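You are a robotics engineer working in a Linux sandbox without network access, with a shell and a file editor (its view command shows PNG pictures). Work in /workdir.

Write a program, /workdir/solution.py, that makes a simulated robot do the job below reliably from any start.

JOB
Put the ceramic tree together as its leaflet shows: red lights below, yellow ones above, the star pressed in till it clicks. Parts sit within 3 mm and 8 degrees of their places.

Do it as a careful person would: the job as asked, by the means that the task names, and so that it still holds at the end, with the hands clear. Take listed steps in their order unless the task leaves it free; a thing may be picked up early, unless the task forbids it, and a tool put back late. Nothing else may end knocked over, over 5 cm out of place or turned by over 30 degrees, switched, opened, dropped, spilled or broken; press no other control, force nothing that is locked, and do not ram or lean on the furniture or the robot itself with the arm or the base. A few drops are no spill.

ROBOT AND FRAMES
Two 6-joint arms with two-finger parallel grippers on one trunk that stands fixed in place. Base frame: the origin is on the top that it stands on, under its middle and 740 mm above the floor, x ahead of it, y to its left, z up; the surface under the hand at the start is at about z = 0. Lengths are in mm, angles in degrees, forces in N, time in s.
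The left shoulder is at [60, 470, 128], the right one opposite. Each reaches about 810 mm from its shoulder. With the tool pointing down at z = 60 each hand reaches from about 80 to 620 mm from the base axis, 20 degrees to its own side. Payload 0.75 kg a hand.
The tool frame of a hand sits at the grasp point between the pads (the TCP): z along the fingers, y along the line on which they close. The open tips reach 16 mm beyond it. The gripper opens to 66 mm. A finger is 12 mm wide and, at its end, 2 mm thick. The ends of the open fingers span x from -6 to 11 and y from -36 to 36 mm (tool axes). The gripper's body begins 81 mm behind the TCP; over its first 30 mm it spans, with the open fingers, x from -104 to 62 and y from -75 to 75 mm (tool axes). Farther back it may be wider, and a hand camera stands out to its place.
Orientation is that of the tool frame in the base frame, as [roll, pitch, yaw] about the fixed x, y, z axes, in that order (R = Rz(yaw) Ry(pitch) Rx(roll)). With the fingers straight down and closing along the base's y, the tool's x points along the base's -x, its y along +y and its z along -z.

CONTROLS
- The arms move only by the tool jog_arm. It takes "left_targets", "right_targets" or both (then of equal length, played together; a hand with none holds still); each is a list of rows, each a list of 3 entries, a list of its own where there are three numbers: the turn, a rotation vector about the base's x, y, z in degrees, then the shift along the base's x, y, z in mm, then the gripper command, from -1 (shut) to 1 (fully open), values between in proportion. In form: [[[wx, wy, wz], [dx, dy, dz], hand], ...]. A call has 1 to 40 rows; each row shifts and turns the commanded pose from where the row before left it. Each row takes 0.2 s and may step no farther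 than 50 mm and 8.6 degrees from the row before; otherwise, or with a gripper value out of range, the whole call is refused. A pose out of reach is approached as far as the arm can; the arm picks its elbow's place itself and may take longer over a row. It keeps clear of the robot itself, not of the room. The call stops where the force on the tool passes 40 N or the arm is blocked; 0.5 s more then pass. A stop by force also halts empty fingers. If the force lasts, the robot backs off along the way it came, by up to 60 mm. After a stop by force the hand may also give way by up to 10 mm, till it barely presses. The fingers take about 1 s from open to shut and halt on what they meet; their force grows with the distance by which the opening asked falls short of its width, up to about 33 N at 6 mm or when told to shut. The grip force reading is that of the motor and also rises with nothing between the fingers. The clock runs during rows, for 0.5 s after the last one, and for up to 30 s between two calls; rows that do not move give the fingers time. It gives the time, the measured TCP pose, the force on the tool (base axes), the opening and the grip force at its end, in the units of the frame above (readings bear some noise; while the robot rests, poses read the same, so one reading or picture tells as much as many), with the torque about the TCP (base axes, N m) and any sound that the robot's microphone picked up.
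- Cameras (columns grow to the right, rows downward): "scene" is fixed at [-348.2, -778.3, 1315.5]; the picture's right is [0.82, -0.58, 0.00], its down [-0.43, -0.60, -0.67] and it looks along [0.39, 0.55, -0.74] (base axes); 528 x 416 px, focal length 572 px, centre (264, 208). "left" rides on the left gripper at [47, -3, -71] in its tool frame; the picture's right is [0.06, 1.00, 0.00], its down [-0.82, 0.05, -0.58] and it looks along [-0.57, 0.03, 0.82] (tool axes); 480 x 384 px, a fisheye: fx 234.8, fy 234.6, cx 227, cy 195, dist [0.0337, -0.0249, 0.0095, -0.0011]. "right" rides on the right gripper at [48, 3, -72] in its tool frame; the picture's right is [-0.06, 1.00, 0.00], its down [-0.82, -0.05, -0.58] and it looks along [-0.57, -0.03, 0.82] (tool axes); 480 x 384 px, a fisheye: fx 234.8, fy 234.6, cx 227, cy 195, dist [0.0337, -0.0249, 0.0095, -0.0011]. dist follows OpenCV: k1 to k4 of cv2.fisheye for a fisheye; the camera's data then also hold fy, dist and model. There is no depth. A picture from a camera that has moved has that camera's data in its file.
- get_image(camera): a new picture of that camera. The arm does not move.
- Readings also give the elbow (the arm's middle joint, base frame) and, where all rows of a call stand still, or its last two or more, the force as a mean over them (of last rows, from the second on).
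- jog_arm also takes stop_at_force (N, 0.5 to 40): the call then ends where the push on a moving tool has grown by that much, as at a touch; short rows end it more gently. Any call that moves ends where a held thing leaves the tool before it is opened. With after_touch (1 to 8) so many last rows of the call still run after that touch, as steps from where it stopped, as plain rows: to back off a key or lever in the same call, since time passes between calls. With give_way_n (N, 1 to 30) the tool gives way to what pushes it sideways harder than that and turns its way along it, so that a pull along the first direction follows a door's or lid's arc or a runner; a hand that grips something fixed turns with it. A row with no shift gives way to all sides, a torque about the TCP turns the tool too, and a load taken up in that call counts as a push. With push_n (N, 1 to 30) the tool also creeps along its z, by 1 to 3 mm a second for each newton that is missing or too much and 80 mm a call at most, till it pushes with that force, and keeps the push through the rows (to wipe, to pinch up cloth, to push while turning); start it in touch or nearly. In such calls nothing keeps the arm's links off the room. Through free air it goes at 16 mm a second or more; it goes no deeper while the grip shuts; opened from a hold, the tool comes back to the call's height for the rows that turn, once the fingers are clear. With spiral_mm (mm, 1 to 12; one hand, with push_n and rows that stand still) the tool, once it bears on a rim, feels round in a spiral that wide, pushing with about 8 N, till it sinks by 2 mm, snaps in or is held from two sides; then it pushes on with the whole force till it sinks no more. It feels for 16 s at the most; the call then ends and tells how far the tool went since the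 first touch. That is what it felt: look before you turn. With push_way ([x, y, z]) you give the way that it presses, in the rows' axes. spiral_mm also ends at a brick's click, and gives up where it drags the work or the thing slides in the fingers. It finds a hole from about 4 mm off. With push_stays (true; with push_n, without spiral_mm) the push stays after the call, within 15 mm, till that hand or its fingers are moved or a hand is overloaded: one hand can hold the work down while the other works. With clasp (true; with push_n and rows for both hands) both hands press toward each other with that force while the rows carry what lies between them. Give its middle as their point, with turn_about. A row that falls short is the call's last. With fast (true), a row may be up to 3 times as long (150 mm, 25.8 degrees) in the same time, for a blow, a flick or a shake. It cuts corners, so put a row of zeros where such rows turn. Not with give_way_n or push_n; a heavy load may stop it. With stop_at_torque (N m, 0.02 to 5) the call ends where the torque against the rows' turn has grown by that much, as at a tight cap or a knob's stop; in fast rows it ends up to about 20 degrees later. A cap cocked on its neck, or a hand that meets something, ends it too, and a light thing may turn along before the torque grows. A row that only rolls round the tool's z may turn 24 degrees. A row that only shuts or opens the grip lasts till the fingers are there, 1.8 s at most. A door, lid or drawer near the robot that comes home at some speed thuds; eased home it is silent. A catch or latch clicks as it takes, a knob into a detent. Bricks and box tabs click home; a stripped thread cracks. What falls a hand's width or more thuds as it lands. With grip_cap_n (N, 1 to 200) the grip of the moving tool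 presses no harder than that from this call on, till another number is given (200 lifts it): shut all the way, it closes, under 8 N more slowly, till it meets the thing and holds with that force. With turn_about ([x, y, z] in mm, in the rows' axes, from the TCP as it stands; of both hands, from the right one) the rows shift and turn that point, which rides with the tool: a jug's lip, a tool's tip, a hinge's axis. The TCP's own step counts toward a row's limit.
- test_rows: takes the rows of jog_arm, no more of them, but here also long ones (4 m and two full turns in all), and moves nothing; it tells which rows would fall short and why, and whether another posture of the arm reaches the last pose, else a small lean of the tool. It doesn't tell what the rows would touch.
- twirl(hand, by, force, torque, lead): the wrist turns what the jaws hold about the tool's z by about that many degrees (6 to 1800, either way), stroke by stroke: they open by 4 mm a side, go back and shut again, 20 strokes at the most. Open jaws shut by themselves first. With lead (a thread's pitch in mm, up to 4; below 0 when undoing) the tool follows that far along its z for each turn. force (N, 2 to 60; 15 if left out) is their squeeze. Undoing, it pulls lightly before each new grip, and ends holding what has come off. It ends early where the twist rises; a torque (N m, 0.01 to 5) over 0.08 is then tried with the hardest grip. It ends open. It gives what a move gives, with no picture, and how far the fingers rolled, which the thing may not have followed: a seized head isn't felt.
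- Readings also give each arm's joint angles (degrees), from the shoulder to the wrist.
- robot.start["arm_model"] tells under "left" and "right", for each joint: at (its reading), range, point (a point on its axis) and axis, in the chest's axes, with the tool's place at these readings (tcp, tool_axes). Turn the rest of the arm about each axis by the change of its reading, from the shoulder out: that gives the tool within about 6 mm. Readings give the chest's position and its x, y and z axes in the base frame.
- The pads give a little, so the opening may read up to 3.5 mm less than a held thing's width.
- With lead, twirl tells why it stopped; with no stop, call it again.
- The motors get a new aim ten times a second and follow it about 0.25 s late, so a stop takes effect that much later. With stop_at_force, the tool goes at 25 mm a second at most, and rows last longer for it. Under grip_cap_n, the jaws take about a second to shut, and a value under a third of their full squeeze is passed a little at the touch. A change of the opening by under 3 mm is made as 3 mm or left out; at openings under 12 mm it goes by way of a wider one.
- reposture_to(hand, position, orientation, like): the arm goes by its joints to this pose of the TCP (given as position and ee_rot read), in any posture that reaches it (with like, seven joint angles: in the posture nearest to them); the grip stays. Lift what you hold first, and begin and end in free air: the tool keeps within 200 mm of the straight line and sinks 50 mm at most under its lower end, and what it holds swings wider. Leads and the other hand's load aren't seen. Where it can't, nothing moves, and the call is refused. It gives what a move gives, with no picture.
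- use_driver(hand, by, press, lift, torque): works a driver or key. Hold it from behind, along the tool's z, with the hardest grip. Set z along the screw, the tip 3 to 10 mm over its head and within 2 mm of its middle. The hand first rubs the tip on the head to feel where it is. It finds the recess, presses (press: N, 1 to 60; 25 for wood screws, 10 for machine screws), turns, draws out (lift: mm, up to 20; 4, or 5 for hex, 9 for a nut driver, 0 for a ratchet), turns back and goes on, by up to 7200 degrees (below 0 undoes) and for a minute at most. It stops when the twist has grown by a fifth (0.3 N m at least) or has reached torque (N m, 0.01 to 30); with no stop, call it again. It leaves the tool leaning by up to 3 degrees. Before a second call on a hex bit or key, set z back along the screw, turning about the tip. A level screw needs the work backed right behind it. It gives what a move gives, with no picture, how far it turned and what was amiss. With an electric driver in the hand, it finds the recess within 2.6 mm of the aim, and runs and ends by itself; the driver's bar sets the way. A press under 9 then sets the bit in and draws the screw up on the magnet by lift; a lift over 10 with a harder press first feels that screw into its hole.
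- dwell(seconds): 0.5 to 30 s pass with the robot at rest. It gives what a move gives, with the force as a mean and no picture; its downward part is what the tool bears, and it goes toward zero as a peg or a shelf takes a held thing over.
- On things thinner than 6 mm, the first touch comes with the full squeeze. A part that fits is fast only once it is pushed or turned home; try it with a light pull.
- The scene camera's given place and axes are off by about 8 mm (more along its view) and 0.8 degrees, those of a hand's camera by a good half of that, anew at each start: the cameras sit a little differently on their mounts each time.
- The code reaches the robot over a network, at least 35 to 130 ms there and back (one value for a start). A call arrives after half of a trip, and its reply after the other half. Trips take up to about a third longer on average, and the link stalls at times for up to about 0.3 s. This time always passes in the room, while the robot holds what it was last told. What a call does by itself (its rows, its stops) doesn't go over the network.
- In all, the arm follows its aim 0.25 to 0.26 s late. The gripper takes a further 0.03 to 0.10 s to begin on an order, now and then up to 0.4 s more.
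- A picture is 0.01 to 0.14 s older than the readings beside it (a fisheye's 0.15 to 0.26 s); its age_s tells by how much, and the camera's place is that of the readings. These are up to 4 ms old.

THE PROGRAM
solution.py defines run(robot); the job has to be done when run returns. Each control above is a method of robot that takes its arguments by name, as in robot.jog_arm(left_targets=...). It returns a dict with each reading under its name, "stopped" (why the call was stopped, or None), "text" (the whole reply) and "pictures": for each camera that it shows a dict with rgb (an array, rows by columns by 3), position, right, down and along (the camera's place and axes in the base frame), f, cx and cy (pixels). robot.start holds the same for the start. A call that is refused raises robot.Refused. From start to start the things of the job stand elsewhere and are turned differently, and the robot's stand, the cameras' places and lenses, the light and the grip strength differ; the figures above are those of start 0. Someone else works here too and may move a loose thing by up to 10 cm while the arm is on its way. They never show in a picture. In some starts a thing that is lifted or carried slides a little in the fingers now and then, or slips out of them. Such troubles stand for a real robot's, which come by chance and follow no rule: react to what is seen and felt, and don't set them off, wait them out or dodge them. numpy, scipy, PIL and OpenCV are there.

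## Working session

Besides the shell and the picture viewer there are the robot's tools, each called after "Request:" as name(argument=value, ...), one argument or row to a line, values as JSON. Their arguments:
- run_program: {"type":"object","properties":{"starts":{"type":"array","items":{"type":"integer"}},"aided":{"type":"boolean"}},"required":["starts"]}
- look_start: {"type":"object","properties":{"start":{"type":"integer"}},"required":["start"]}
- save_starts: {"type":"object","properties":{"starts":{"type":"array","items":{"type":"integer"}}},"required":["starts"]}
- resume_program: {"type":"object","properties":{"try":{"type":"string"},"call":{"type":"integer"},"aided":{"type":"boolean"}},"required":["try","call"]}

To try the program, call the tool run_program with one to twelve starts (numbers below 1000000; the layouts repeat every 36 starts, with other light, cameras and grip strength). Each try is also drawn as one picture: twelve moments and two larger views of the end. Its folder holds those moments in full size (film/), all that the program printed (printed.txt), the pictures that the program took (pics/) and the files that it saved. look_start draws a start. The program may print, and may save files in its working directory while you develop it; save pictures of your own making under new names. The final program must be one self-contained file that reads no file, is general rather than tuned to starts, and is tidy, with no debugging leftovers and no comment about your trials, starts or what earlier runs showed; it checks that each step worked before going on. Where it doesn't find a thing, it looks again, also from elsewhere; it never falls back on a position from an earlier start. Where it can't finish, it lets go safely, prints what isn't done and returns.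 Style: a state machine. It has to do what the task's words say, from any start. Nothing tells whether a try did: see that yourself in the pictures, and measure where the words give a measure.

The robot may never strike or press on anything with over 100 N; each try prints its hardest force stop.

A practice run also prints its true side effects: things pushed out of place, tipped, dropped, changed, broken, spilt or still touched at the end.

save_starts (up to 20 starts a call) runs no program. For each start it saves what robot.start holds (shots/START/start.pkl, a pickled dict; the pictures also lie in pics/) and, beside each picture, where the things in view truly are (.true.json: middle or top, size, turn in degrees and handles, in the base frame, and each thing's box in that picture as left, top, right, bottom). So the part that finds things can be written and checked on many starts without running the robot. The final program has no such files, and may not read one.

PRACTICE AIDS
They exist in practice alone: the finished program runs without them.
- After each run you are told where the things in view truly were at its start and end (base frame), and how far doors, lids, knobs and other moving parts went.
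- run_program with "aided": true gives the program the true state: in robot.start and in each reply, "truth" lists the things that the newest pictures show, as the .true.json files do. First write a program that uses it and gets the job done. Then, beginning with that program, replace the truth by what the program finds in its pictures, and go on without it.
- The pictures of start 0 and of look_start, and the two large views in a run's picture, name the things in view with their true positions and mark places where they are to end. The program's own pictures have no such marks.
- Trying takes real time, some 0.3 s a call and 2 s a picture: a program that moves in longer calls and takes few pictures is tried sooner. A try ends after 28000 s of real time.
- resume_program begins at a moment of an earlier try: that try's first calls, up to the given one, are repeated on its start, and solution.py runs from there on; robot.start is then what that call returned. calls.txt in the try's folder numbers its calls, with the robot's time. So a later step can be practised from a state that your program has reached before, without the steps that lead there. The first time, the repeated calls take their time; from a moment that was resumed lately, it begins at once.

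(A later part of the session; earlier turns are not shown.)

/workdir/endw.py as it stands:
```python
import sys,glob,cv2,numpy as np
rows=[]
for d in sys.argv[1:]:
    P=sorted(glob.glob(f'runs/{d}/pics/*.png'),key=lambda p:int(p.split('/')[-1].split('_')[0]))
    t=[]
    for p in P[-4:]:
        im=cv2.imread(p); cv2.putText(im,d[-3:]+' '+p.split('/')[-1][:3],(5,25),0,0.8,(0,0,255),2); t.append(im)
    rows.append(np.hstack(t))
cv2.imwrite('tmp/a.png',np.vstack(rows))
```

Request:
run_program(
  starts=[356,360,361,362,363,364,365,366,367,368,369,370],
)

```text
start 356: the program ran to its end; ended at 941 s after 505 calls; force stops 0; side effects: none; picture: runs/052_start356/film.png
truly, at the start (base frame, mm): tree base middle [263.0, 136.0, 26.0], turned 25.0 degrees; large tree tier middle [312.0, 468.0, 33.0], turned 100.0 degrees; red peg light middle [257.0, -207.0, 19.0], turned 51.0 degrees; red peg light middle [373.0, 135.0, 19.0], turned 171.0 degrees; red peg light middle [164.0, -163.0, 19.0], turned -175.0 degrees; red peg light middle [85.0, 100.0, 19.0], turned -99.0 degrees; medium tree tier middle [386.0, -47.0, 31.0], turned 75.0 degrees; yellow peg light middle [473.0, 181.0, 19.0], turned -33.0 degrees; yellow peg light middle [437.0, 136.0, 19.0], turned -1.0 degrees; yellow peg light middle [331.0, 316.0, 19.0], turned 167.0 degrees; yellow peg light middle [456.0, 70.0, 19.0], turned 102.0 degrees; small tree tier middle [452.0, 258.0, 30.0], turned -68.0 degrees; star middle [77.0, -195.0, 6.0], turned 73.0 degrees; peg block middle [240.0, -75.0, 8.0], turned -90.0 degrees; tree leaflet middle [624.0, 130.0, 133.0], turned -90.0 degrees; long brown ray middle [329.0, -316.0, 14.0], turned 90.0 degrees
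truly, at the end (base frame, mm): tree base middle [263.0, 136.0, 26.0], turned 25.0 degrees; large tree tier middle [263.0, 136.0, 69.0], turned -65.0 degrees; red peg light middle [296.0, 63.0, 72.0], turned 62.0 degrees; red peg light middle [335.0, 169.0, 72.0], turned -171.0 degrees; red peg light middle [191.0, 103.0, 72.0], turned -117.0 degrees; red peg light middle [230.0, 208.0, 72.0], turned 141.0 degrees; medium tree tier middle [263.0, 136.0, 117.0], turned 24.0 degrees; yellow peg light middle [245.0, 86.0, 122.0], turned -40.0 degrees; yellow peg light middle [213.0, 155.0, 122.0], turned -106.0 degrees; yellow peg light middle [313.0, 117.0, 122.0], turned 81.0 degrees; yellow peg light middle [282.0, 186.0, 122.0], turned 60.0 degrees; small tree tier middle [263.0, 136.0, 162.0], turned -156.0 degrees; star middle [263.0, 136.0, 211.0], turned -155.0 degrees; clock back middle [315.0, -580.0, 28.0], turned -90.0 degrees; short teal ray middle [282.0, -330.0, 14.0], turned 88.0 degrees; long brown ray middle [329.0, -316.0, 14.0], turned 90.0 degrees
The tree is put together.

start 360: the program ran to its end; ended at 1042 s after 583 calls; force stops 0; side effects: none; picture: runs/052_start360/film.png
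truly, at the start (base frame, mm): tree base middle [267.0, 178.0, 26.0], turned -175.0 degrees; large tree tier middle [236.0, 376.0, 33.0], turned 165.0 degrees; red peg light middle [445.0, -100.0, 19.0], turned -40.0 degrees; red peg light middle [415.0, 118.0, 19.0], turned 44.0 degrees; red peg light middle [453.0, 125.0, 19.0], turned -145.0 degrees; red peg light middle [360.0, -64.0, 19.0], turned 163.0 degrees; medium tree tier middle [487.0, 23.0, 31.0], turned -89.0 degrees; yellow peg light middle [198.0, 6.0, 19.0], turned 15.0 degrees; yellow peg light middle [369.0, 158.0, 19.0], turned 91.0 degrees; yellow peg light middle [354.0, -98.0, 19.0], turned -176.0 degrees; yellow peg light middle [384.0, 18.0, 19.0], turned 27.0 degrees; small tree tier middle [487.0, 228.0, 30.0], turned 27.0 degrees; star middle [223.0, -173.0, 6.0], turned -113.0 degrees; peg block middle [290.0, -25.0, 8.0], turned -90.0 degrees; long brown ray middle [379.0, -266.0, 14.0], turned 90.0 degrees; long brown ray middle [286.0, -266.0, 14.0], turned 88.0 degrees
truly, at the end (base frame, mm): large tree tier middle [267.0, 178.0, 69.0], turned 94.0 degrees; red peg light middle [262.0, 257.0, 72.0], turned -77.0 degrees; red peg light middle [189.0, 173.0, 72.0], turned 61.0 degrees; red peg light middle [274.0, 100.0, 72.0], turned -164.0 degrees; red peg light middle [346.0, 184.0, 72.0], turned 81.0 degrees; medium tree tier middle [267.0, 178.0, 117.0], turned -176.0 degrees; yellow peg light middle [302.0, 218.0, 122.0], turned -143.0 degrees; yellow peg light middle [307.0, 143.0, 122.0], turned 58.0 degrees; yellow peg light middle [232.0, 139.0, 122.0], turned 56.0 degrees; yellow peg light middle [227.0, 213.0, 122.0], turned 106.0 degrees; small tree tier middle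 [267.0, 178.0, 162.0], turned 4.0 degrees; star middle [267.0, 178.0, 211.0], turned -176.0 degrees; clock back middle [365.0, -530.0, 28.0], turned -90.0 degrees; short teal ray middle [332.0, -280.0, 14.0], turned 88.0 degrees; long brown ray middle [286.0, -266.0, 14.0], turned 88.0 degrees; long brown ray middle [379.0, -266.0, 14.0], turned 90.0 degrees
red light: the stem missed the socket
The tree is put together.

start 361: the program ran to its end; ended at 1026 s after 564 calls; force stops 0; side effects: none; picture: runs/052_start361/film.png
truly, at the start (base frame, mm): tree base middle [211.0, 205.0, 26.0], turned -63.0 degrees; large tree tier middle [284.0, 463.0, 33.0], turned 115.0 degrees; red peg light middle [221.0, 39.0, 19.0], turned 14.0 degrees; red peg light middle [222.0, -32.0, 19.0], turned -149.0 degrees; red peg light middle [511.0, 194.0, 19.0], turned -45.0 degrees; red peg light middle [301.0, -159.0, 19.0], turned -166.0 degrees; medium tree tier middle [436.0, 23.0, 31.0], turned -8.0 degrees; yellow peg light middle [171.0, 27.0, 19.0], turned -13.0 degrees; yellow peg light middle [330.0, 134.0, 19.0], turned 48.0 degrees; yellow peg light middle [444.0, 154.0, 19.0], turned 66.0 degrees; yellow peg light middle [368.0, 144.0, 19.0], turned 156.0 degrees; small tree tier middle [424.0, 243.0, 30.0], turned -48.0 degrees; star middle [168.0, -167.0, 6.0], turned -1.0 degrees; peg block middle [290.0, -25.0, 8.0], turned -90.0 degrees; tree leaflet middle [659.0, 211.0, 133.0], turned -90.0 degrees; long brown ray middle [285.0, -266.0, 14.0], turned 88.0 degrees
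truly, at the end (base frame, mm): large tree tier middle [211.0, 205.0, 69.0], turned -61.0 degrees; red peg light middle [281.0, 244.0, 72.0], turned 174.0 degrees; red peg light middle [172.0, 274.0, 72.0], turned -30.0 degrees; red peg light middle [142.0, 166.0, 72.0], turned 165.0 degrees; red peg light middle [250.0, 136.0, 72.0], turned -74.0 degrees; medium tree tier middle [212.0, 205.0, 117.0], turned 29.0 degrees; yellow peg light middle [161.0, 220.0, 122.0], turned -168.0 degrees; yellow peg light middle [263.0, 191.0, 122.0], turned 49.0 degrees; yellow peg light middle [226.0, 257.0, 122.0], turned -115.0 degrees; yellow peg light middle [197.0, 155.0, 122.0], turned 32.0 degrees; small tree tier middle [211.0, 205.0, 162.0], turned 29.0 degrees; star middle [211.0, 205.0, 211.0], turned -151.0 degrees; clock back middle [365.0, -530.0, 28.0], turned -90.0 degrees; short teal ray middle [332.0, -280.0, 14.0], turned 88.0 degrees; long brown ray middle [285.0, -266.0, 14.0], turned 88.0 degrees; long brown ray middle [379.0, -266.0, 14.0], turned 90.0 degrees
red light: the stem missed the socket
The tree is put together.

start 362: the program ran to its end; ended at 916 s after 557 calls; force stops 0; side effects: none; picture: runs/052_start362/film.png
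truly, at the start (base frame, mm): tree base middle [314.0, 270.0, 26.0], turned -89.0 degrees; large tree tier middle [449.0, 541.0, 33.0], turned -18.0 degrees; red peg light middle [382.0, 115.0, 19.0], turned 107.0 degrees; red peg light middle [209.0, -141.0, 19.0], turned -157.0 degrees; red peg light middle [468.0, 257.0, 19.0], turned -150.0 degrees; red peg light middle [203.0, 231.0, 19.0], turned -174.0 degrees; medium tree tier middle [499.0, 149.0, 31.0], turned -91.0 degrees; yellow peg light middle [375.0, -3.0, 19.0], turned 147.0 degrees; yellow peg light middle [213.0, -47.0, 19.0], turned 173.0 degrees; yellow peg light middle [299.0, 385.0, 19.0], turned -10.0 degrees; yellow peg light middle [214.0, 81.0, 19.0], turned 46.0 degrees; small tree tier middle [476.0, 329.0, 30.0], turned -76.0 degrees; star middle [486.0, 15.0, 6.0], turned -49.0 degrees; clock back middle [365.0, -480.0, 28.0], turned -90.0 degrees; clock leaflet middle [674.0, -510.0, 133.0], turned -90.0 degrees; short teal ray middle [426.0, -230.0, 14.0], turned 90.0 degrees
truly, at the end (base frame, mm): large tree tier middle [314.0, 270.0, 69.0], turned -179.0 degrees; red peg light middle [315.0, 192.0, 72.0], turned -163.0 degrees; red peg light middle [236.0, 269.0, 72.0], turned -77.0 degrees; red peg light middle [313.0, 349.0, 72.0], turned 81.0 degrees; medium tree tier middle [314.0, 270.0, 117.0], turned -89.0 degrees; yellow peg light middle [276.0, 307.0, 122.0], turned -142.0 degrees; yellow peg light middle [277.0, 232.0, 122.0], turned 125.0 degrees; yellow peg light middle [351.0, 308.0, 122.0], turned -88.0 degrees; small tree tier middle [314.0, 270.0, 162.0], turned -89.0 degrees; star middle [314.0, 270.0, 211.0], turned 90.0 degrees; clock back middle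 [365.0, -480.0, 28.0], turned -90.0 degrees; clock dial middle [445.0, -715.0, 7.0], turned -115.0 degrees; short teal ray middle [332.0, -230.0, 14.0], turned 88.0 degrees; long brown ray middle [285.0, -216.0, 14.0], turned 88.0 degrees; long brown ray middle [379.0, -216.0, 14.0], turned 90.0 degrees; short teal ray middle [426.0, -230.0, 14.0], turned 90.0 degrees
star: the star is not where it was
The tree is put together.

start 363: the program ran to its end; ended at 981 s after 568 calls; force stops 0; side effects: none; picture: runs/052_start363/film.png
truly, at the start (base frame, mm): tree base middle [241.0, 137.0, 26.0], turned -95.0 degrees; large tree tier middle [298.0, 428.0, 33.0], turned 170.0 degrees; red peg light middle [272.0, 32.0, 19.0], turned -42.0 degrees; red peg light middle [163.0, -93.0, 19.0], turned -92.0 degrees; red peg light middle [442.0, -228.0, 19.0], turned -78.0 degrees; red peg light middle [356.0, 135.0, 19.0], turned -20.0 degrees; medium tree tier middle [435.0, -100.0, 31.0], turned 14.0 degrees; yellow peg light middle [214.0, -97.0, 19.0], turned 35.0 degrees; yellow peg light middle [411.0, 33.0, 19.0], turned 76.0 degrees; yellow peg light middle [348.0, 184.0, 19.0], turned 94.0 degrees; yellow peg light middle [213.0, 42.0, 19.0], turned -49.0 degrees; small tree tier middle [463.0, 230.0, 30.0], turned 172.0 degrees; star middle [185.0, -167.0, 6.0], turned -116.0 degrees; peg block middle [290.0, -125.0, 8.0], turned -90.0 degrees; long brown ray middle [285.0, -366.0, 14.0], turned 88.0 degrees; long brown ray middle [379.0, -366.0, 14.0], turned 90.0 degrees
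truly, at the end (base frame, mm): tree base middle [241.0, 137.0, 26.0], turned -95.0 degrees; large tree tier middle [240.0, 137.0, 69.0], turned 175.0 degrees; red peg light middle [161.0, 144.0, 72.0], turned -38.0 degrees; red peg light middle [248.0, 215.0, 72.0], turned 73.0 degrees; medium tree tier middle [240.0, 136.0, 117.0], turned 84.0 degrees; yellow peg light middle [199.0, 103.0, 122.0], turned 53.0 degrees; yellow peg light middle [206.0, 177.0, 122.0], turned 144.0 degrees; yellow peg light middle [273.0, 95.0, 122.0], turned 28.0 degrees; small tree tier middle [240.0, 137.0, 162.0], turned 84.0 degrees; star middle [240.0, 137.0, 211.0], turned -5.0 degrees; short teal ray middle [332.0, -380.0, 14.0], turned 88.0 degrees; long brown ray middle [285.0, -366.0, 14.0], turned 88.0 degrees; clock back middle [365.0, -630.0, 28.0], turned -90.0 degrees; long brown ray middle [379.0, -366.0, 14.0], turned 90.0 degrees; short teal ray middle [426.0, -380.0, 14.0], turned 90.0 degrees; ray rest middle [400.0, -375.0, 5.0], turned -90.0 degrees
The tree is put together.

start 364: the program ran to its end; ended at 1037 s after 540 calls; force stops 0; side effects: none; picture: runs/052_start364/film.png
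truly, at the start (base frame, mm): tree base middle [191.0, 209.0, 26.0], turned -17.0 degrees; large tree tier middle [274.0, 418.0, 33.0], turned -86.0 degrees; red peg light middle [393.0, 131.0, 19.0], turned 60.0 degrees; red peg light middle [333.0, 104.0, 19.0], turned -134.0 degrees; red peg light middle [173.0, 15.0, 19.0], turned 135.0 degrees; red peg light middle [489.0, 92.0, 19.0], turned 118.0 degrees; medium tree tier middle [377.0, 4.0, 31.0], turned -103.0 degrees; yellow peg light middle [487.0, 223.0, 19.0], turned -156.0 degrees; yellow peg light middle [115.0, -19.0, 19.0], turned -90.0 degrees; yellow peg light middle [328.0, -193.0, 19.0], turned -14.0 degrees; yellow peg light middle [325.0, -129.0, 19.0], turned -70.0 degrees; small tree tier middle [378.0, 228.0, 30.0], turned -20.0 degrees; star middle [439.0, -151.0, 6.0], turned -4.0 degrees; peg block middle [240.0, -75.0, 8.0], turned -90.0 degrees; tree leaflet middle [624.0, 130.0, 133.0], turned -90.0 degrees; long brown ray middle [329.0, -316.0, 14.0], turned 90.0 degrees
truly, at the end (base frame, mm): large tree tier middle [191.0, 209.0, 69.0], turned 163.0 degrees; red peg light middle [167.0, 134.0, 72.0], turned -78.0 degrees; red peg light middle [266.0, 186.0, 72.0], turned -46.0 degrees; red peg light middle [214.0, 285.0, 72.0], turned 29.0 degrees; red peg light middle [115.0, 233.0, 72.0], turned 152.0 degrees; medium tree tier middle [190.0, 209.0, 117.0], turned 163.0 degrees; yellow peg light middle [165.0, 256.0, 122.0], turned -34.0 degrees; yellow peg light middle [143.0, 185.0, 122.0], turned 134.0 degrees; yellow peg light middle [215.0, 162.0, 122.0], turned -69.0 degrees; yellow peg light middle [237.0, 233.0, 122.0], turned -149.0 degrees; small tree tier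 middle [190.0, 208.0, 162.0], turned -17.0 degrees; star middle [190.0, 208.0, 211.0], turned 164.0 degrees; clock back middle [316.0, -580.0, 28.0], turned -90.0 degrees; short teal ray middle [282.0, -330.0, 14.0], turned 88.0 degrees; long brown ray middle [329.0, -316.0, 14.0], turned 90.0 degrees; short teal ray middle [376.0, -330.0, 14.0], turned 90.0 degrees
The tree is put together.

start 365: the program ran to its end; ended at 1147 s after 601 calls; force stops 0; side effects: none; picture: runs/052_start365/film.png
truly, at the start (base frame, mm): tree base middle [236.0, 128.0, 26.0], turned -80.0 degrees; large tree tier middle [259.0, 372.0, 33.0], turned 83.0 degrees; red peg light middle [375.0, 58.0, 19.0], turned 177.0 degrees; red peg light middle [110.0, 100.0, 19.0], turned -173.0 degrees; red peg light middle [81.0, -45.0, 19.0], turned -134.0 degrees; red peg light middle [223.0, -7.0, 19.0], turned -120.0 degrees; medium tree tier middle [329.0, -155.0, 31.0], turned -98.0 degrees; yellow peg light middle [280.0, 29.0, 19.0], turned -81.0 degrees; yellow peg light middle [119.0, 7.0, 19.0], turned -107.0 degrees; yellow peg light middle [432.0, -47.0, 19.0], turned -21.0 degrees; yellow peg light middle [316.0, -8.0, 19.0], turned 155.0 degrees; small tree tier middle [390.0, 202.0, 30.0], turned -73.0 degrees; star middle [377.0, 0.0, 6.0], turned 97.0 degrees; tree leaflet middle [574.0, 80.0, 133.0], turned -90.0 degrees; peg block middle [190.0, -125.0, 8.0], turned -90.0 degrees; long brown ray middle [279.0, -366.0, 14.0], turned 90.0 degrees
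truly, at the end (base frame, mm): large tree tier middle [189.0, 201.0, 69.0], turned -80.0 degrees; red peg light middle [112.0, 188.0, 72.0], turned -89.0 degrees; red peg light middle [203.0, 123.0, 72.0], turned 167.0 degrees; red peg light middle [176.0, 279.0, 72.0], turned -32.0 degrees; red peg light middle [267.0, 215.0, 72.0], turned 12.0 degrees; medium tree tier middle [190.0, 201.0, 117.0], turned -170.0 degrees; yellow peg light middle [220.0, 245.0, 122.0], turned -27.0 degrees; yellow peg light middle [159.0, 157.0, 122.0], turned 137.0 degrees; yellow peg light middle [147.0, 232.0, 122.0], turned -51.0 degrees; yellow peg light middle [233.0, 171.0, 122.0], turned 110.0 degrees; small tree tier middle [189.0, 200.0, 162.0], turned -80.0 degrees; star middle [189.0, 200.0, 211.0], turned 99.0 degrees; short teal ray middle [326.0, -380.0, 14.0], turned 90.0 degrees; long brown ray middle [279.0, -366.0, 14.0], turned 90.0 degrees; short teal ray middle [232.0, -380.0, 14.0], turned 88.0 degrees; clock back middle [266.0, -630.0, 28.0], turned -90.0 degrees
red light: cannot tell how it lies in the fingers
red light: the left arm stopped: stopped in row 2 (left hand): the arm was blocked (upper arm on something outside); the commanded pose is now the measured one
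The tree is put together.

start 366: the program ran to its end; ended at 878 s after 516 calls; force stops 0; side effects: none; picture: runs/052_start366/film.png
truly, at the start (base frame, mm): tree base middle [270.0, 264.0, 26.0], turned 175.0 degrees; large tree tier middle [280.0, 537.0, 33.0], turned -79.0 degrees; red peg light middle [336.0, 138.0, 19.0], turned 106.0 degrees; red peg light middle [155.0, 146.0, 19.0], turned -142.0 degrees; red peg light middle [324.0, 15.0, 19.0], turned -110.0 degrees; red peg light middle [457.0, 16.0, 19.0], turned 152.0 degrees; medium tree tier middle [434.0, 115.0, 31.0], turned -102.0 degrees; yellow peg light middle [104.0, 115.0, 19.0], turned -98.0 degrees; yellow peg light middle [129.0, 315.0, 19.0], turned -142.0 degrees; yellow peg light middle [336.0, -67.0, 19.0], turned 69.0 degrees; yellow peg light middle [470.0, 324.0, 19.0], turned 176.0 degrees; small tree tier middle [450.0, 400.0, 30.0], turned 85.0 degrees; star middle [30.0, 99.0, 6.0], turned 116.0 degrees; clock back middle [315.0, -480.0, 28.0], turned -90.0 degrees; clock leaflet middle [624.0, -510.0, 133.0], turned -90.0 degrees; short teal ray middle [376.0, -230.0, 14.0], turned 90.0 degrees
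truly, at the end (base frame, mm): large tree tier middle [271.0, 264.0, 69.0], turned 175.0 degrees; red peg light middle [192.0, 271.0, 72.0], turned 116.0 degrees; red peg light middle [278.0, 343.0, 72.0], turned -31.0 degrees; red peg light middle [350.0, 256.0, 72.0], turned 33.0 degrees; medium tree tier middle [271.0, 263.0, 117.0], turned -96.0 degrees; yellow peg light middle [313.0, 297.0, 122.0], turned -33.0 degrees; yellow peg light middle [230.0, 230.0, 122.0], turned -162.0 degrees; yellow peg light middle [238.0, 304.0, 122.0], turned 127.0 degrees; small tree tier middle [271.0, 263.0, 162.0], turned 84.0 degrees; star middle [271.0, 263.0, 211.0], turned 83.0 degrees; clock back middle [315.0, -480.0, 28.0], turned -90.0 degrees; clock dial middle [395.0, -715.0, 7.0], turned -115.0 degrees; clock leaflet middle [624.0, -510.0, 133.0], turned -90.0 degrees; short teal ray middle [282.0, -230.0, 14.0], turned 88.0 degrees; short teal ray middle [376.0, -230.0, 14.0], turned 90.0 degrees; long brown ray middle [329.0, -216.0, 14.0], turned 90.0 degrees
The tree is put together.

start 367: the program ran to its end; ended at 913 s after 531 calls; force stops 0; side effects: none; picture: runs/052_start367/film.png
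truly, at the start (base frame, mm): tree base middle [203.0, 213.0, 26.0], turned -131.0 degrees; large tree tier middle [258.0, 484.0, 33.0], turned 126.0 degrees; red peg light middle [352.0, -210.0, 19.0], turned 28.0 degrees; red peg light middle [522.0, 69.0, 19.0], turned -16.0 degrees; red peg light middle [130.0, 24.0, 19.0], turned -44.0 degrees; red peg light middle [197.0, -224.0, 19.0], turned 140.0 degrees; medium tree tier middle [460.0, -53.0, 31.0], turned -61.0 degrees; yellow peg light middle [469.0, 131.0, 19.0], turned -94.0 degrees; yellow peg light middle [401.0, 134.0, 19.0], turned -1.0 degrees; yellow peg light middle [324.0, 89.0, 19.0], turned 123.0 degrees; yellow peg light middle [185.0, 38.0, 19.0], turned 89.0 degrees; small tree tier middle [477.0, 277.0, 30.0], turned -170.0 degrees; star middle [341.0, 149.0, 6.0], turned 95.0 degrees; peg block middle [290.0, -75.0, 8.0], turned -90.0 degrees; tree leaflet middle [670.0, 182.0, 133.0], turned -90.0 degrees; long brown ray middle [286.0, -316.0, 14.0], turned 88.0 degrees
truly, at the end (base frame, mm): large tree tier middle [204.0, 213.0, 69.0], turned 49.0 degrees; red peg light middle [152.0, 153.0, 72.0], turned 130.0 degrees; red peg light middle [255.0, 272.0, 72.0], turned -141.0 degrees; red peg light middle [144.0, 264.0, 72.0], turned -69.0 degrees; red peg light middle [263.0, 161.0, 72.0], turned 17.0 degrees; medium tree tier middle [204.0, 213.0, 117.0], turned -130.0 degrees; yellow peg light middle [200.0, 266.0, 122.0], turned -92.0 degrees; yellow peg light middle [209.0, 159.0, 122.0], turned -94.0 degrees; yellow peg light middle [257.0, 217.0, 122.0], turned -138.0 degrees; yellow peg light middle [151.0, 208.0, 122.0], turned 97.0 degrees; small tree tier middle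 [204.0, 213.0, 162.0], turned -130.0 degrees; star middle [204.0, 213.0, 211.0], turned -41.0 degrees; clock back middle [366.0, -580.0, 28.0], turned -90.0 degrees; short teal ray middle [332.0, -330.0, 14.0], turned 88.0 degrees; long brown ray middle [286.0, -316.0, 14.0], turned 88.0 degrees; long brown ray middle [379.0, -316.0, 14.0], turned 90.0 degrees
The tree is put together.

start 368: the program ran to its end; ended at 963 s after 545 calls; force stops 0; side effects: none; picture: runs/052_start368/film.png
truly, at the start (base frame, mm): tree base middle [380.0, 145.0, 26.0], turned -86.0 degrees; large tree tier middle [396.0, 434.0, 33.0], turned -166.0 degrees; red peg light middle [542.0, 137.0, 19.0], turned -81.0 degrees; red peg light middle [218.0, -112.0, 19.0], turned -124.0 degrees; red peg light middle [181.0, -36.0, 19.0], turned 132.0 degrees; red peg light middle [387.0, -154.0, 19.0], turned 86.0 degrees; medium tree tier middle [431.0, -17.0, 31.0], turned 178.0 degrees; yellow peg light middle [213.0, 191.0, 19.0], turned 15.0 degrees; yellow peg light middle [221.0, -191.0, 19.0], turned 65.0 degrees; yellow peg light middle [212.0, 105.0, 19.0], turned -166.0 degrees; yellow peg light middle [502.0, 87.0, 19.0], turned -26.0 degrees; small tree tier middle [507.0, 225.0, 30.0], turned -99.0 degrees; star middle [483.0, -156.0, 6.0], turned 3.0 degrees; peg block middle [290.0, -75.0, 8.0], turned -90.0 degrees; long brown ray middle [286.0, -316.0, 14.0], turned 88.0 degrees; long brown ray middle [379.0, -316.0, 14.0], turned 90.0 degrees
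truly, at the end (base frame, mm): tree base middle [380.0, 145.0, 26.0], turned -86.0 degrees; large tree tier middle [380.0, 145.0, 69.0], turned 93.0 degrees; red peg light middle [301.0, 141.0, 72.0], turned -4.0 degrees; red peg light middle [384.0, 67.0, 72.0], turned -47.0 degrees; red peg light middle [377.0, 224.0, 72.0], turned -148.0 degrees; red peg light middle [459.0, 148.0, 72.0], turned -12.0 degrees; medium tree tier middle [380.0, 145.0, 117.0], turned -179.0 degrees; yellow peg light middle [416.0, 183.0, 122.0], turned -118.0 degrees; yellow peg light middle [342.0, 181.0, 122.0], turned 93.0 degrees; yellow peg light middle [344.0, 107.0, 122.0], turned -123.0 degrees; yellow peg light middle [419.0, 109.0, 122.0], turned 23.0 degrees; small tree tier middle [380.0, 145.0, 162.0], turned 91.0 degrees; star middle [380.0, 145.0, 211.0], turned -178.0 degrees; clock back middle [366.0, -580.0, 28.0], turned -90.0 degrees; short teal ray middle [332.0, -330.0, 14.0], turned 88.0 degrees; long brown ray middle [286.0, -316.0, 14.0], turned 88.0 degrees
The tree is put together.

start 369: the program ran to its end; ended at 1271 s after 666 calls; force stops 0; side effects: none; picture: runs/052_start369/film.png
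truly, at the start (base frame, mm): tree base middle [335.0, 100.0, 26.0], turned -90.0 degrees; large tree tier middle [238.0, 376.0, 33.0], turned 73.0 degrees; red peg light middle [490.0, 156.0, 19.0], turned -43.0 degrees; red peg light middle [159.0, -149.0, 19.0], turned -137.0 degrees; red peg light middle [456.0, 128.0, 19.0], turned 14.0 degrees; red peg light middle [153.0, -57.0, 19.0], turned 8.0 degrees; medium tree tier middle [451.0, -148.0, 31.0], turned 58.0 degrees; yellow peg light middle [474.0, 44.0, 19.0], turned -15.0 degrees; yellow peg light middle [246.0, 103.0, 19.0], turned 86.0 degrees; yellow peg light middle [422.0, -15.0, 19.0], turned -92.0 degrees; yellow peg light middle [213.0, 41.0, 19.0], turned -87.0 degrees; small tree tier middle [490.0, 252.0, 30.0], turned 127.0 degrees; star middle [340.0, -15.0, 6.0], turned 99.0 degrees; peg block middle [290.0, -125.0, 8.0], turned -90.0 degrees; long brown ray middle [285.0, -366.0, 14.0], turned 88.0 degrees; long brown ray middle [379.0, -366.0, 14.0], turned 90.0 degrees
truly, at the end (base frame, mm): tree base middle [335.0, 100.0, 26.0], turned -90.0 degrees; large tree tier middle [335.0, 100.0, 69.0], turned 0.0 degrees; red peg light middle [335.0, 21.0, 72.0], turned -42.0 degrees; red peg light middle [334.0, 179.0, 72.0], turned -153.0 degrees; red peg light middle [256.0, 100.0, 72.0], turned 169.0 degrees; red peg light middle [413.0, 100.0, 72.0], turned -156.0 degrees; medium tree tier middle [334.0, 101.0, 117.0], turned -180.0 degrees; yellow peg light middle [371.0, 138.0, 122.0], turned -44.0 degrees; yellow peg light middle [372.0, 63.0, 122.0], turned 100.0 degrees; yellow peg light middle [297.0, 138.0, 122.0], turned 164.0 degrees; yellow peg light middle [297.0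, 63.0, 122.0], turned -39.0 degrees; small tree tier middle [334.0, 100.0, 162.0], turned 0.0 degrees; star middle [334.0, 100.0, 211.0], turned 178.0 degrees; short teal ray middle [332.0, -380.0, 14.0], turned 88.0 degrees; long brown ray middle [285.0, -366.0, 14.0], turned 88.0 degrees; clock back middle [365.0, -630.0, 28.0], turned -90.0 degrees
The tree is put together.

start 370: the program ran to its end; ended at 1109 s after 629 calls; force stops 0; side effects: none; picture: runs/052_start370/film.png
truly, at the start (base frame, mm): tree base middle [291.0, 136.0, 26.0], turned -94.0 degrees; large tree tier middle [365.0, 350.0, 33.0], turned 88.0 degrees; red peg light middle [149.0, 66.0, 19.0], turned -47.0 degrees; red peg light middle [140.0, 215.0, 19.0], turned 73.0 degrees; red peg light middle [342.0, 33.0, 19.0], turned -149.0 degrees; red peg light middle [185.0, 94.0, 19.0], turned 158.0 degrees; medium tree tier middle [391.0, -62.0, 31.0], turned -89.0 degrees; yellow peg light middle [91.0, 9.0, 19.0], turned -19.0 degrees; yellow peg light middle [125.0, 3.0, 19.0], turned 143.0 degrees; yellow peg light middle [171.0, 197.0, 19.0], turned -175.0 degrees; yellow peg light middle [434.0, 77.0, 19.0], turned 53.0 degrees; small tree tier middle [430.0, 157.0, 30.0], turned -62.0 degrees; star middle [349.0, -195.0, 6.0], turned -141.0 degrees; peg block middle [240.0, -75.0, 8.0], turned -90.0 degrees; long brown ray middle [235.0, -316.0, 14.0], turned 88.0 degrees; long brown ray middle [329.0, -316.0, 14.0], turned 90.0 degrees
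truly, at the end (base frame, mm): tree base middle [291.0, 136.0, 26.0], turned -94.0 degrees; large tree tier middle [291.0, 137.0, 69.0], turned -94.0 degrees; red peg light middle [285.0, 58.0, 72.0], turned 133.0 degrees; red peg light middle [296.0, 216.0, 72.0], turned 9.0 degrees; red peg light middle [369.0, 131.0, 72.0], turned -38.0 degrees; medium tree tier middle [291.0, 137.0, 117.0], turned -94.0 degrees; yellow peg light middle [251.0, 103.0, 122.0], turned -161.0 degrees; yellow peg light middle [256.0, 177.0, 122.0], turned -72.0 degrees; yellow peg light middle [331.0, 171.0, 122.0], turned 70.0 degrees; yellow peg light middle [325.0, 98.0, 122.0], turned -151.0 degrees; small tree tier middle [290.0, 137.0, 162.0], turned 176.0 degrees; star middle [290.0, 137.0, 211.0], turned 176.0 degrees; clock back middle [315.0, -580.0, 28.0], turned -90.0 degrees; short teal ray middle [282.0, -330.0, 14.0], turned 88.0 degrees; long brown ray middle [329.0, -316.0, 14.0], turned 90.0 degrees; short teal ray middle [376.0, -330.0, 14.0], turned 90.0 degrees
large tier: the left arm stopped: stopped in row 16 (left hand): the held thing left the tool; the commanded pose is now the measured one
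the large tier has slipped out of the fingers
star: the stem missed the socket
star: the stem missed the socket
star: the stem missed the socket
star: it has swung in the fingers
The tree is put together.
```

View /workdir/runs/052_start365/film.png

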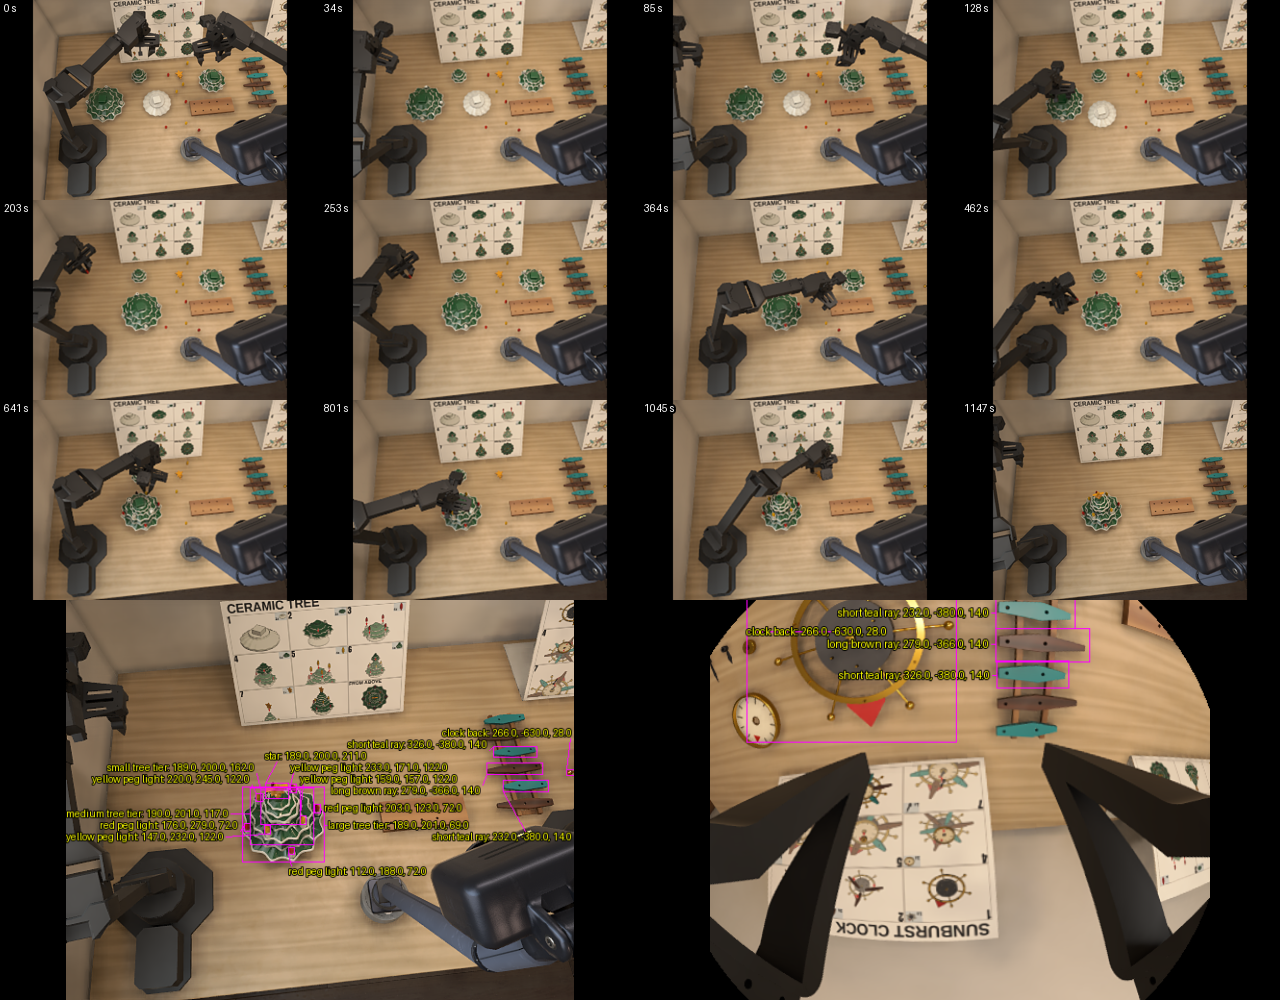

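```bash
cd /workdir && cp solution.py solution_052.py && python3 endw.py 052_start362 052_start363 052_start366 052_start370 && cp tmp/a.png tmp/a1.png; cat runs/052_start365/printed.txt; ls runs/052_start365/film; ls runs/052_start365/pics | grep png | head -70 | tr '\n' ' '; grep -v "jog_arm$\|get_image$" runs/052_start365/calls.txt | head
```

```text
red light: cannot tell how it lies in the fingers
red light: the left arm stopped: stopped in row 2 (left hand): the arm was blocked (upper arm on something outside); the commanded pose is now the measured one
The tree is put together.
00_0s.png
01_34s.png
02_85s.png
03_128s.png
04_203s.png
05_253s.png
06_364s.png
07_462s.png
08_641s.png
09_801s.png
10_1045s.png
11_1147s.png
000_left.png 000_right.png 000_scene.png 004_left.png 007_left.png 010_left.png 012_left.png 016_left.png 019_left.png 022_left.png 028_right.png 032_right.png 034_right.png 037_right.png 042_left.png 044_left.png 047_left.png 059_left.png 063_left.png 065_left.png 082_left.png 085_left.png 087_left.png 098_left.png 103_left.png 132_left.png 134_left.png 145_left.png 147_left.png 150_left.png 160_left.png 162_left.png 164_left.png 168_left.png 173_right.png 176_right.png 186_right.png 188_right.png 192_right.png 204_right.png 206_right.png 208_right.png 213_right.png 218_left.png 221_left.png 232_left.png 236_left.png 239_left.png 247_left.png 249_left.png 251_left.png 255_left.png 258_left.png 260_left.png 271_left.png 275_left.png 281_left.png 284_left.png 292_left.png 295_left.png 298_left.png 302_left.png 304_left.png 306_left.png 308_left.png 319_left.png 321_left.png 323_left.png 339_left.png 344_right.png 
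```

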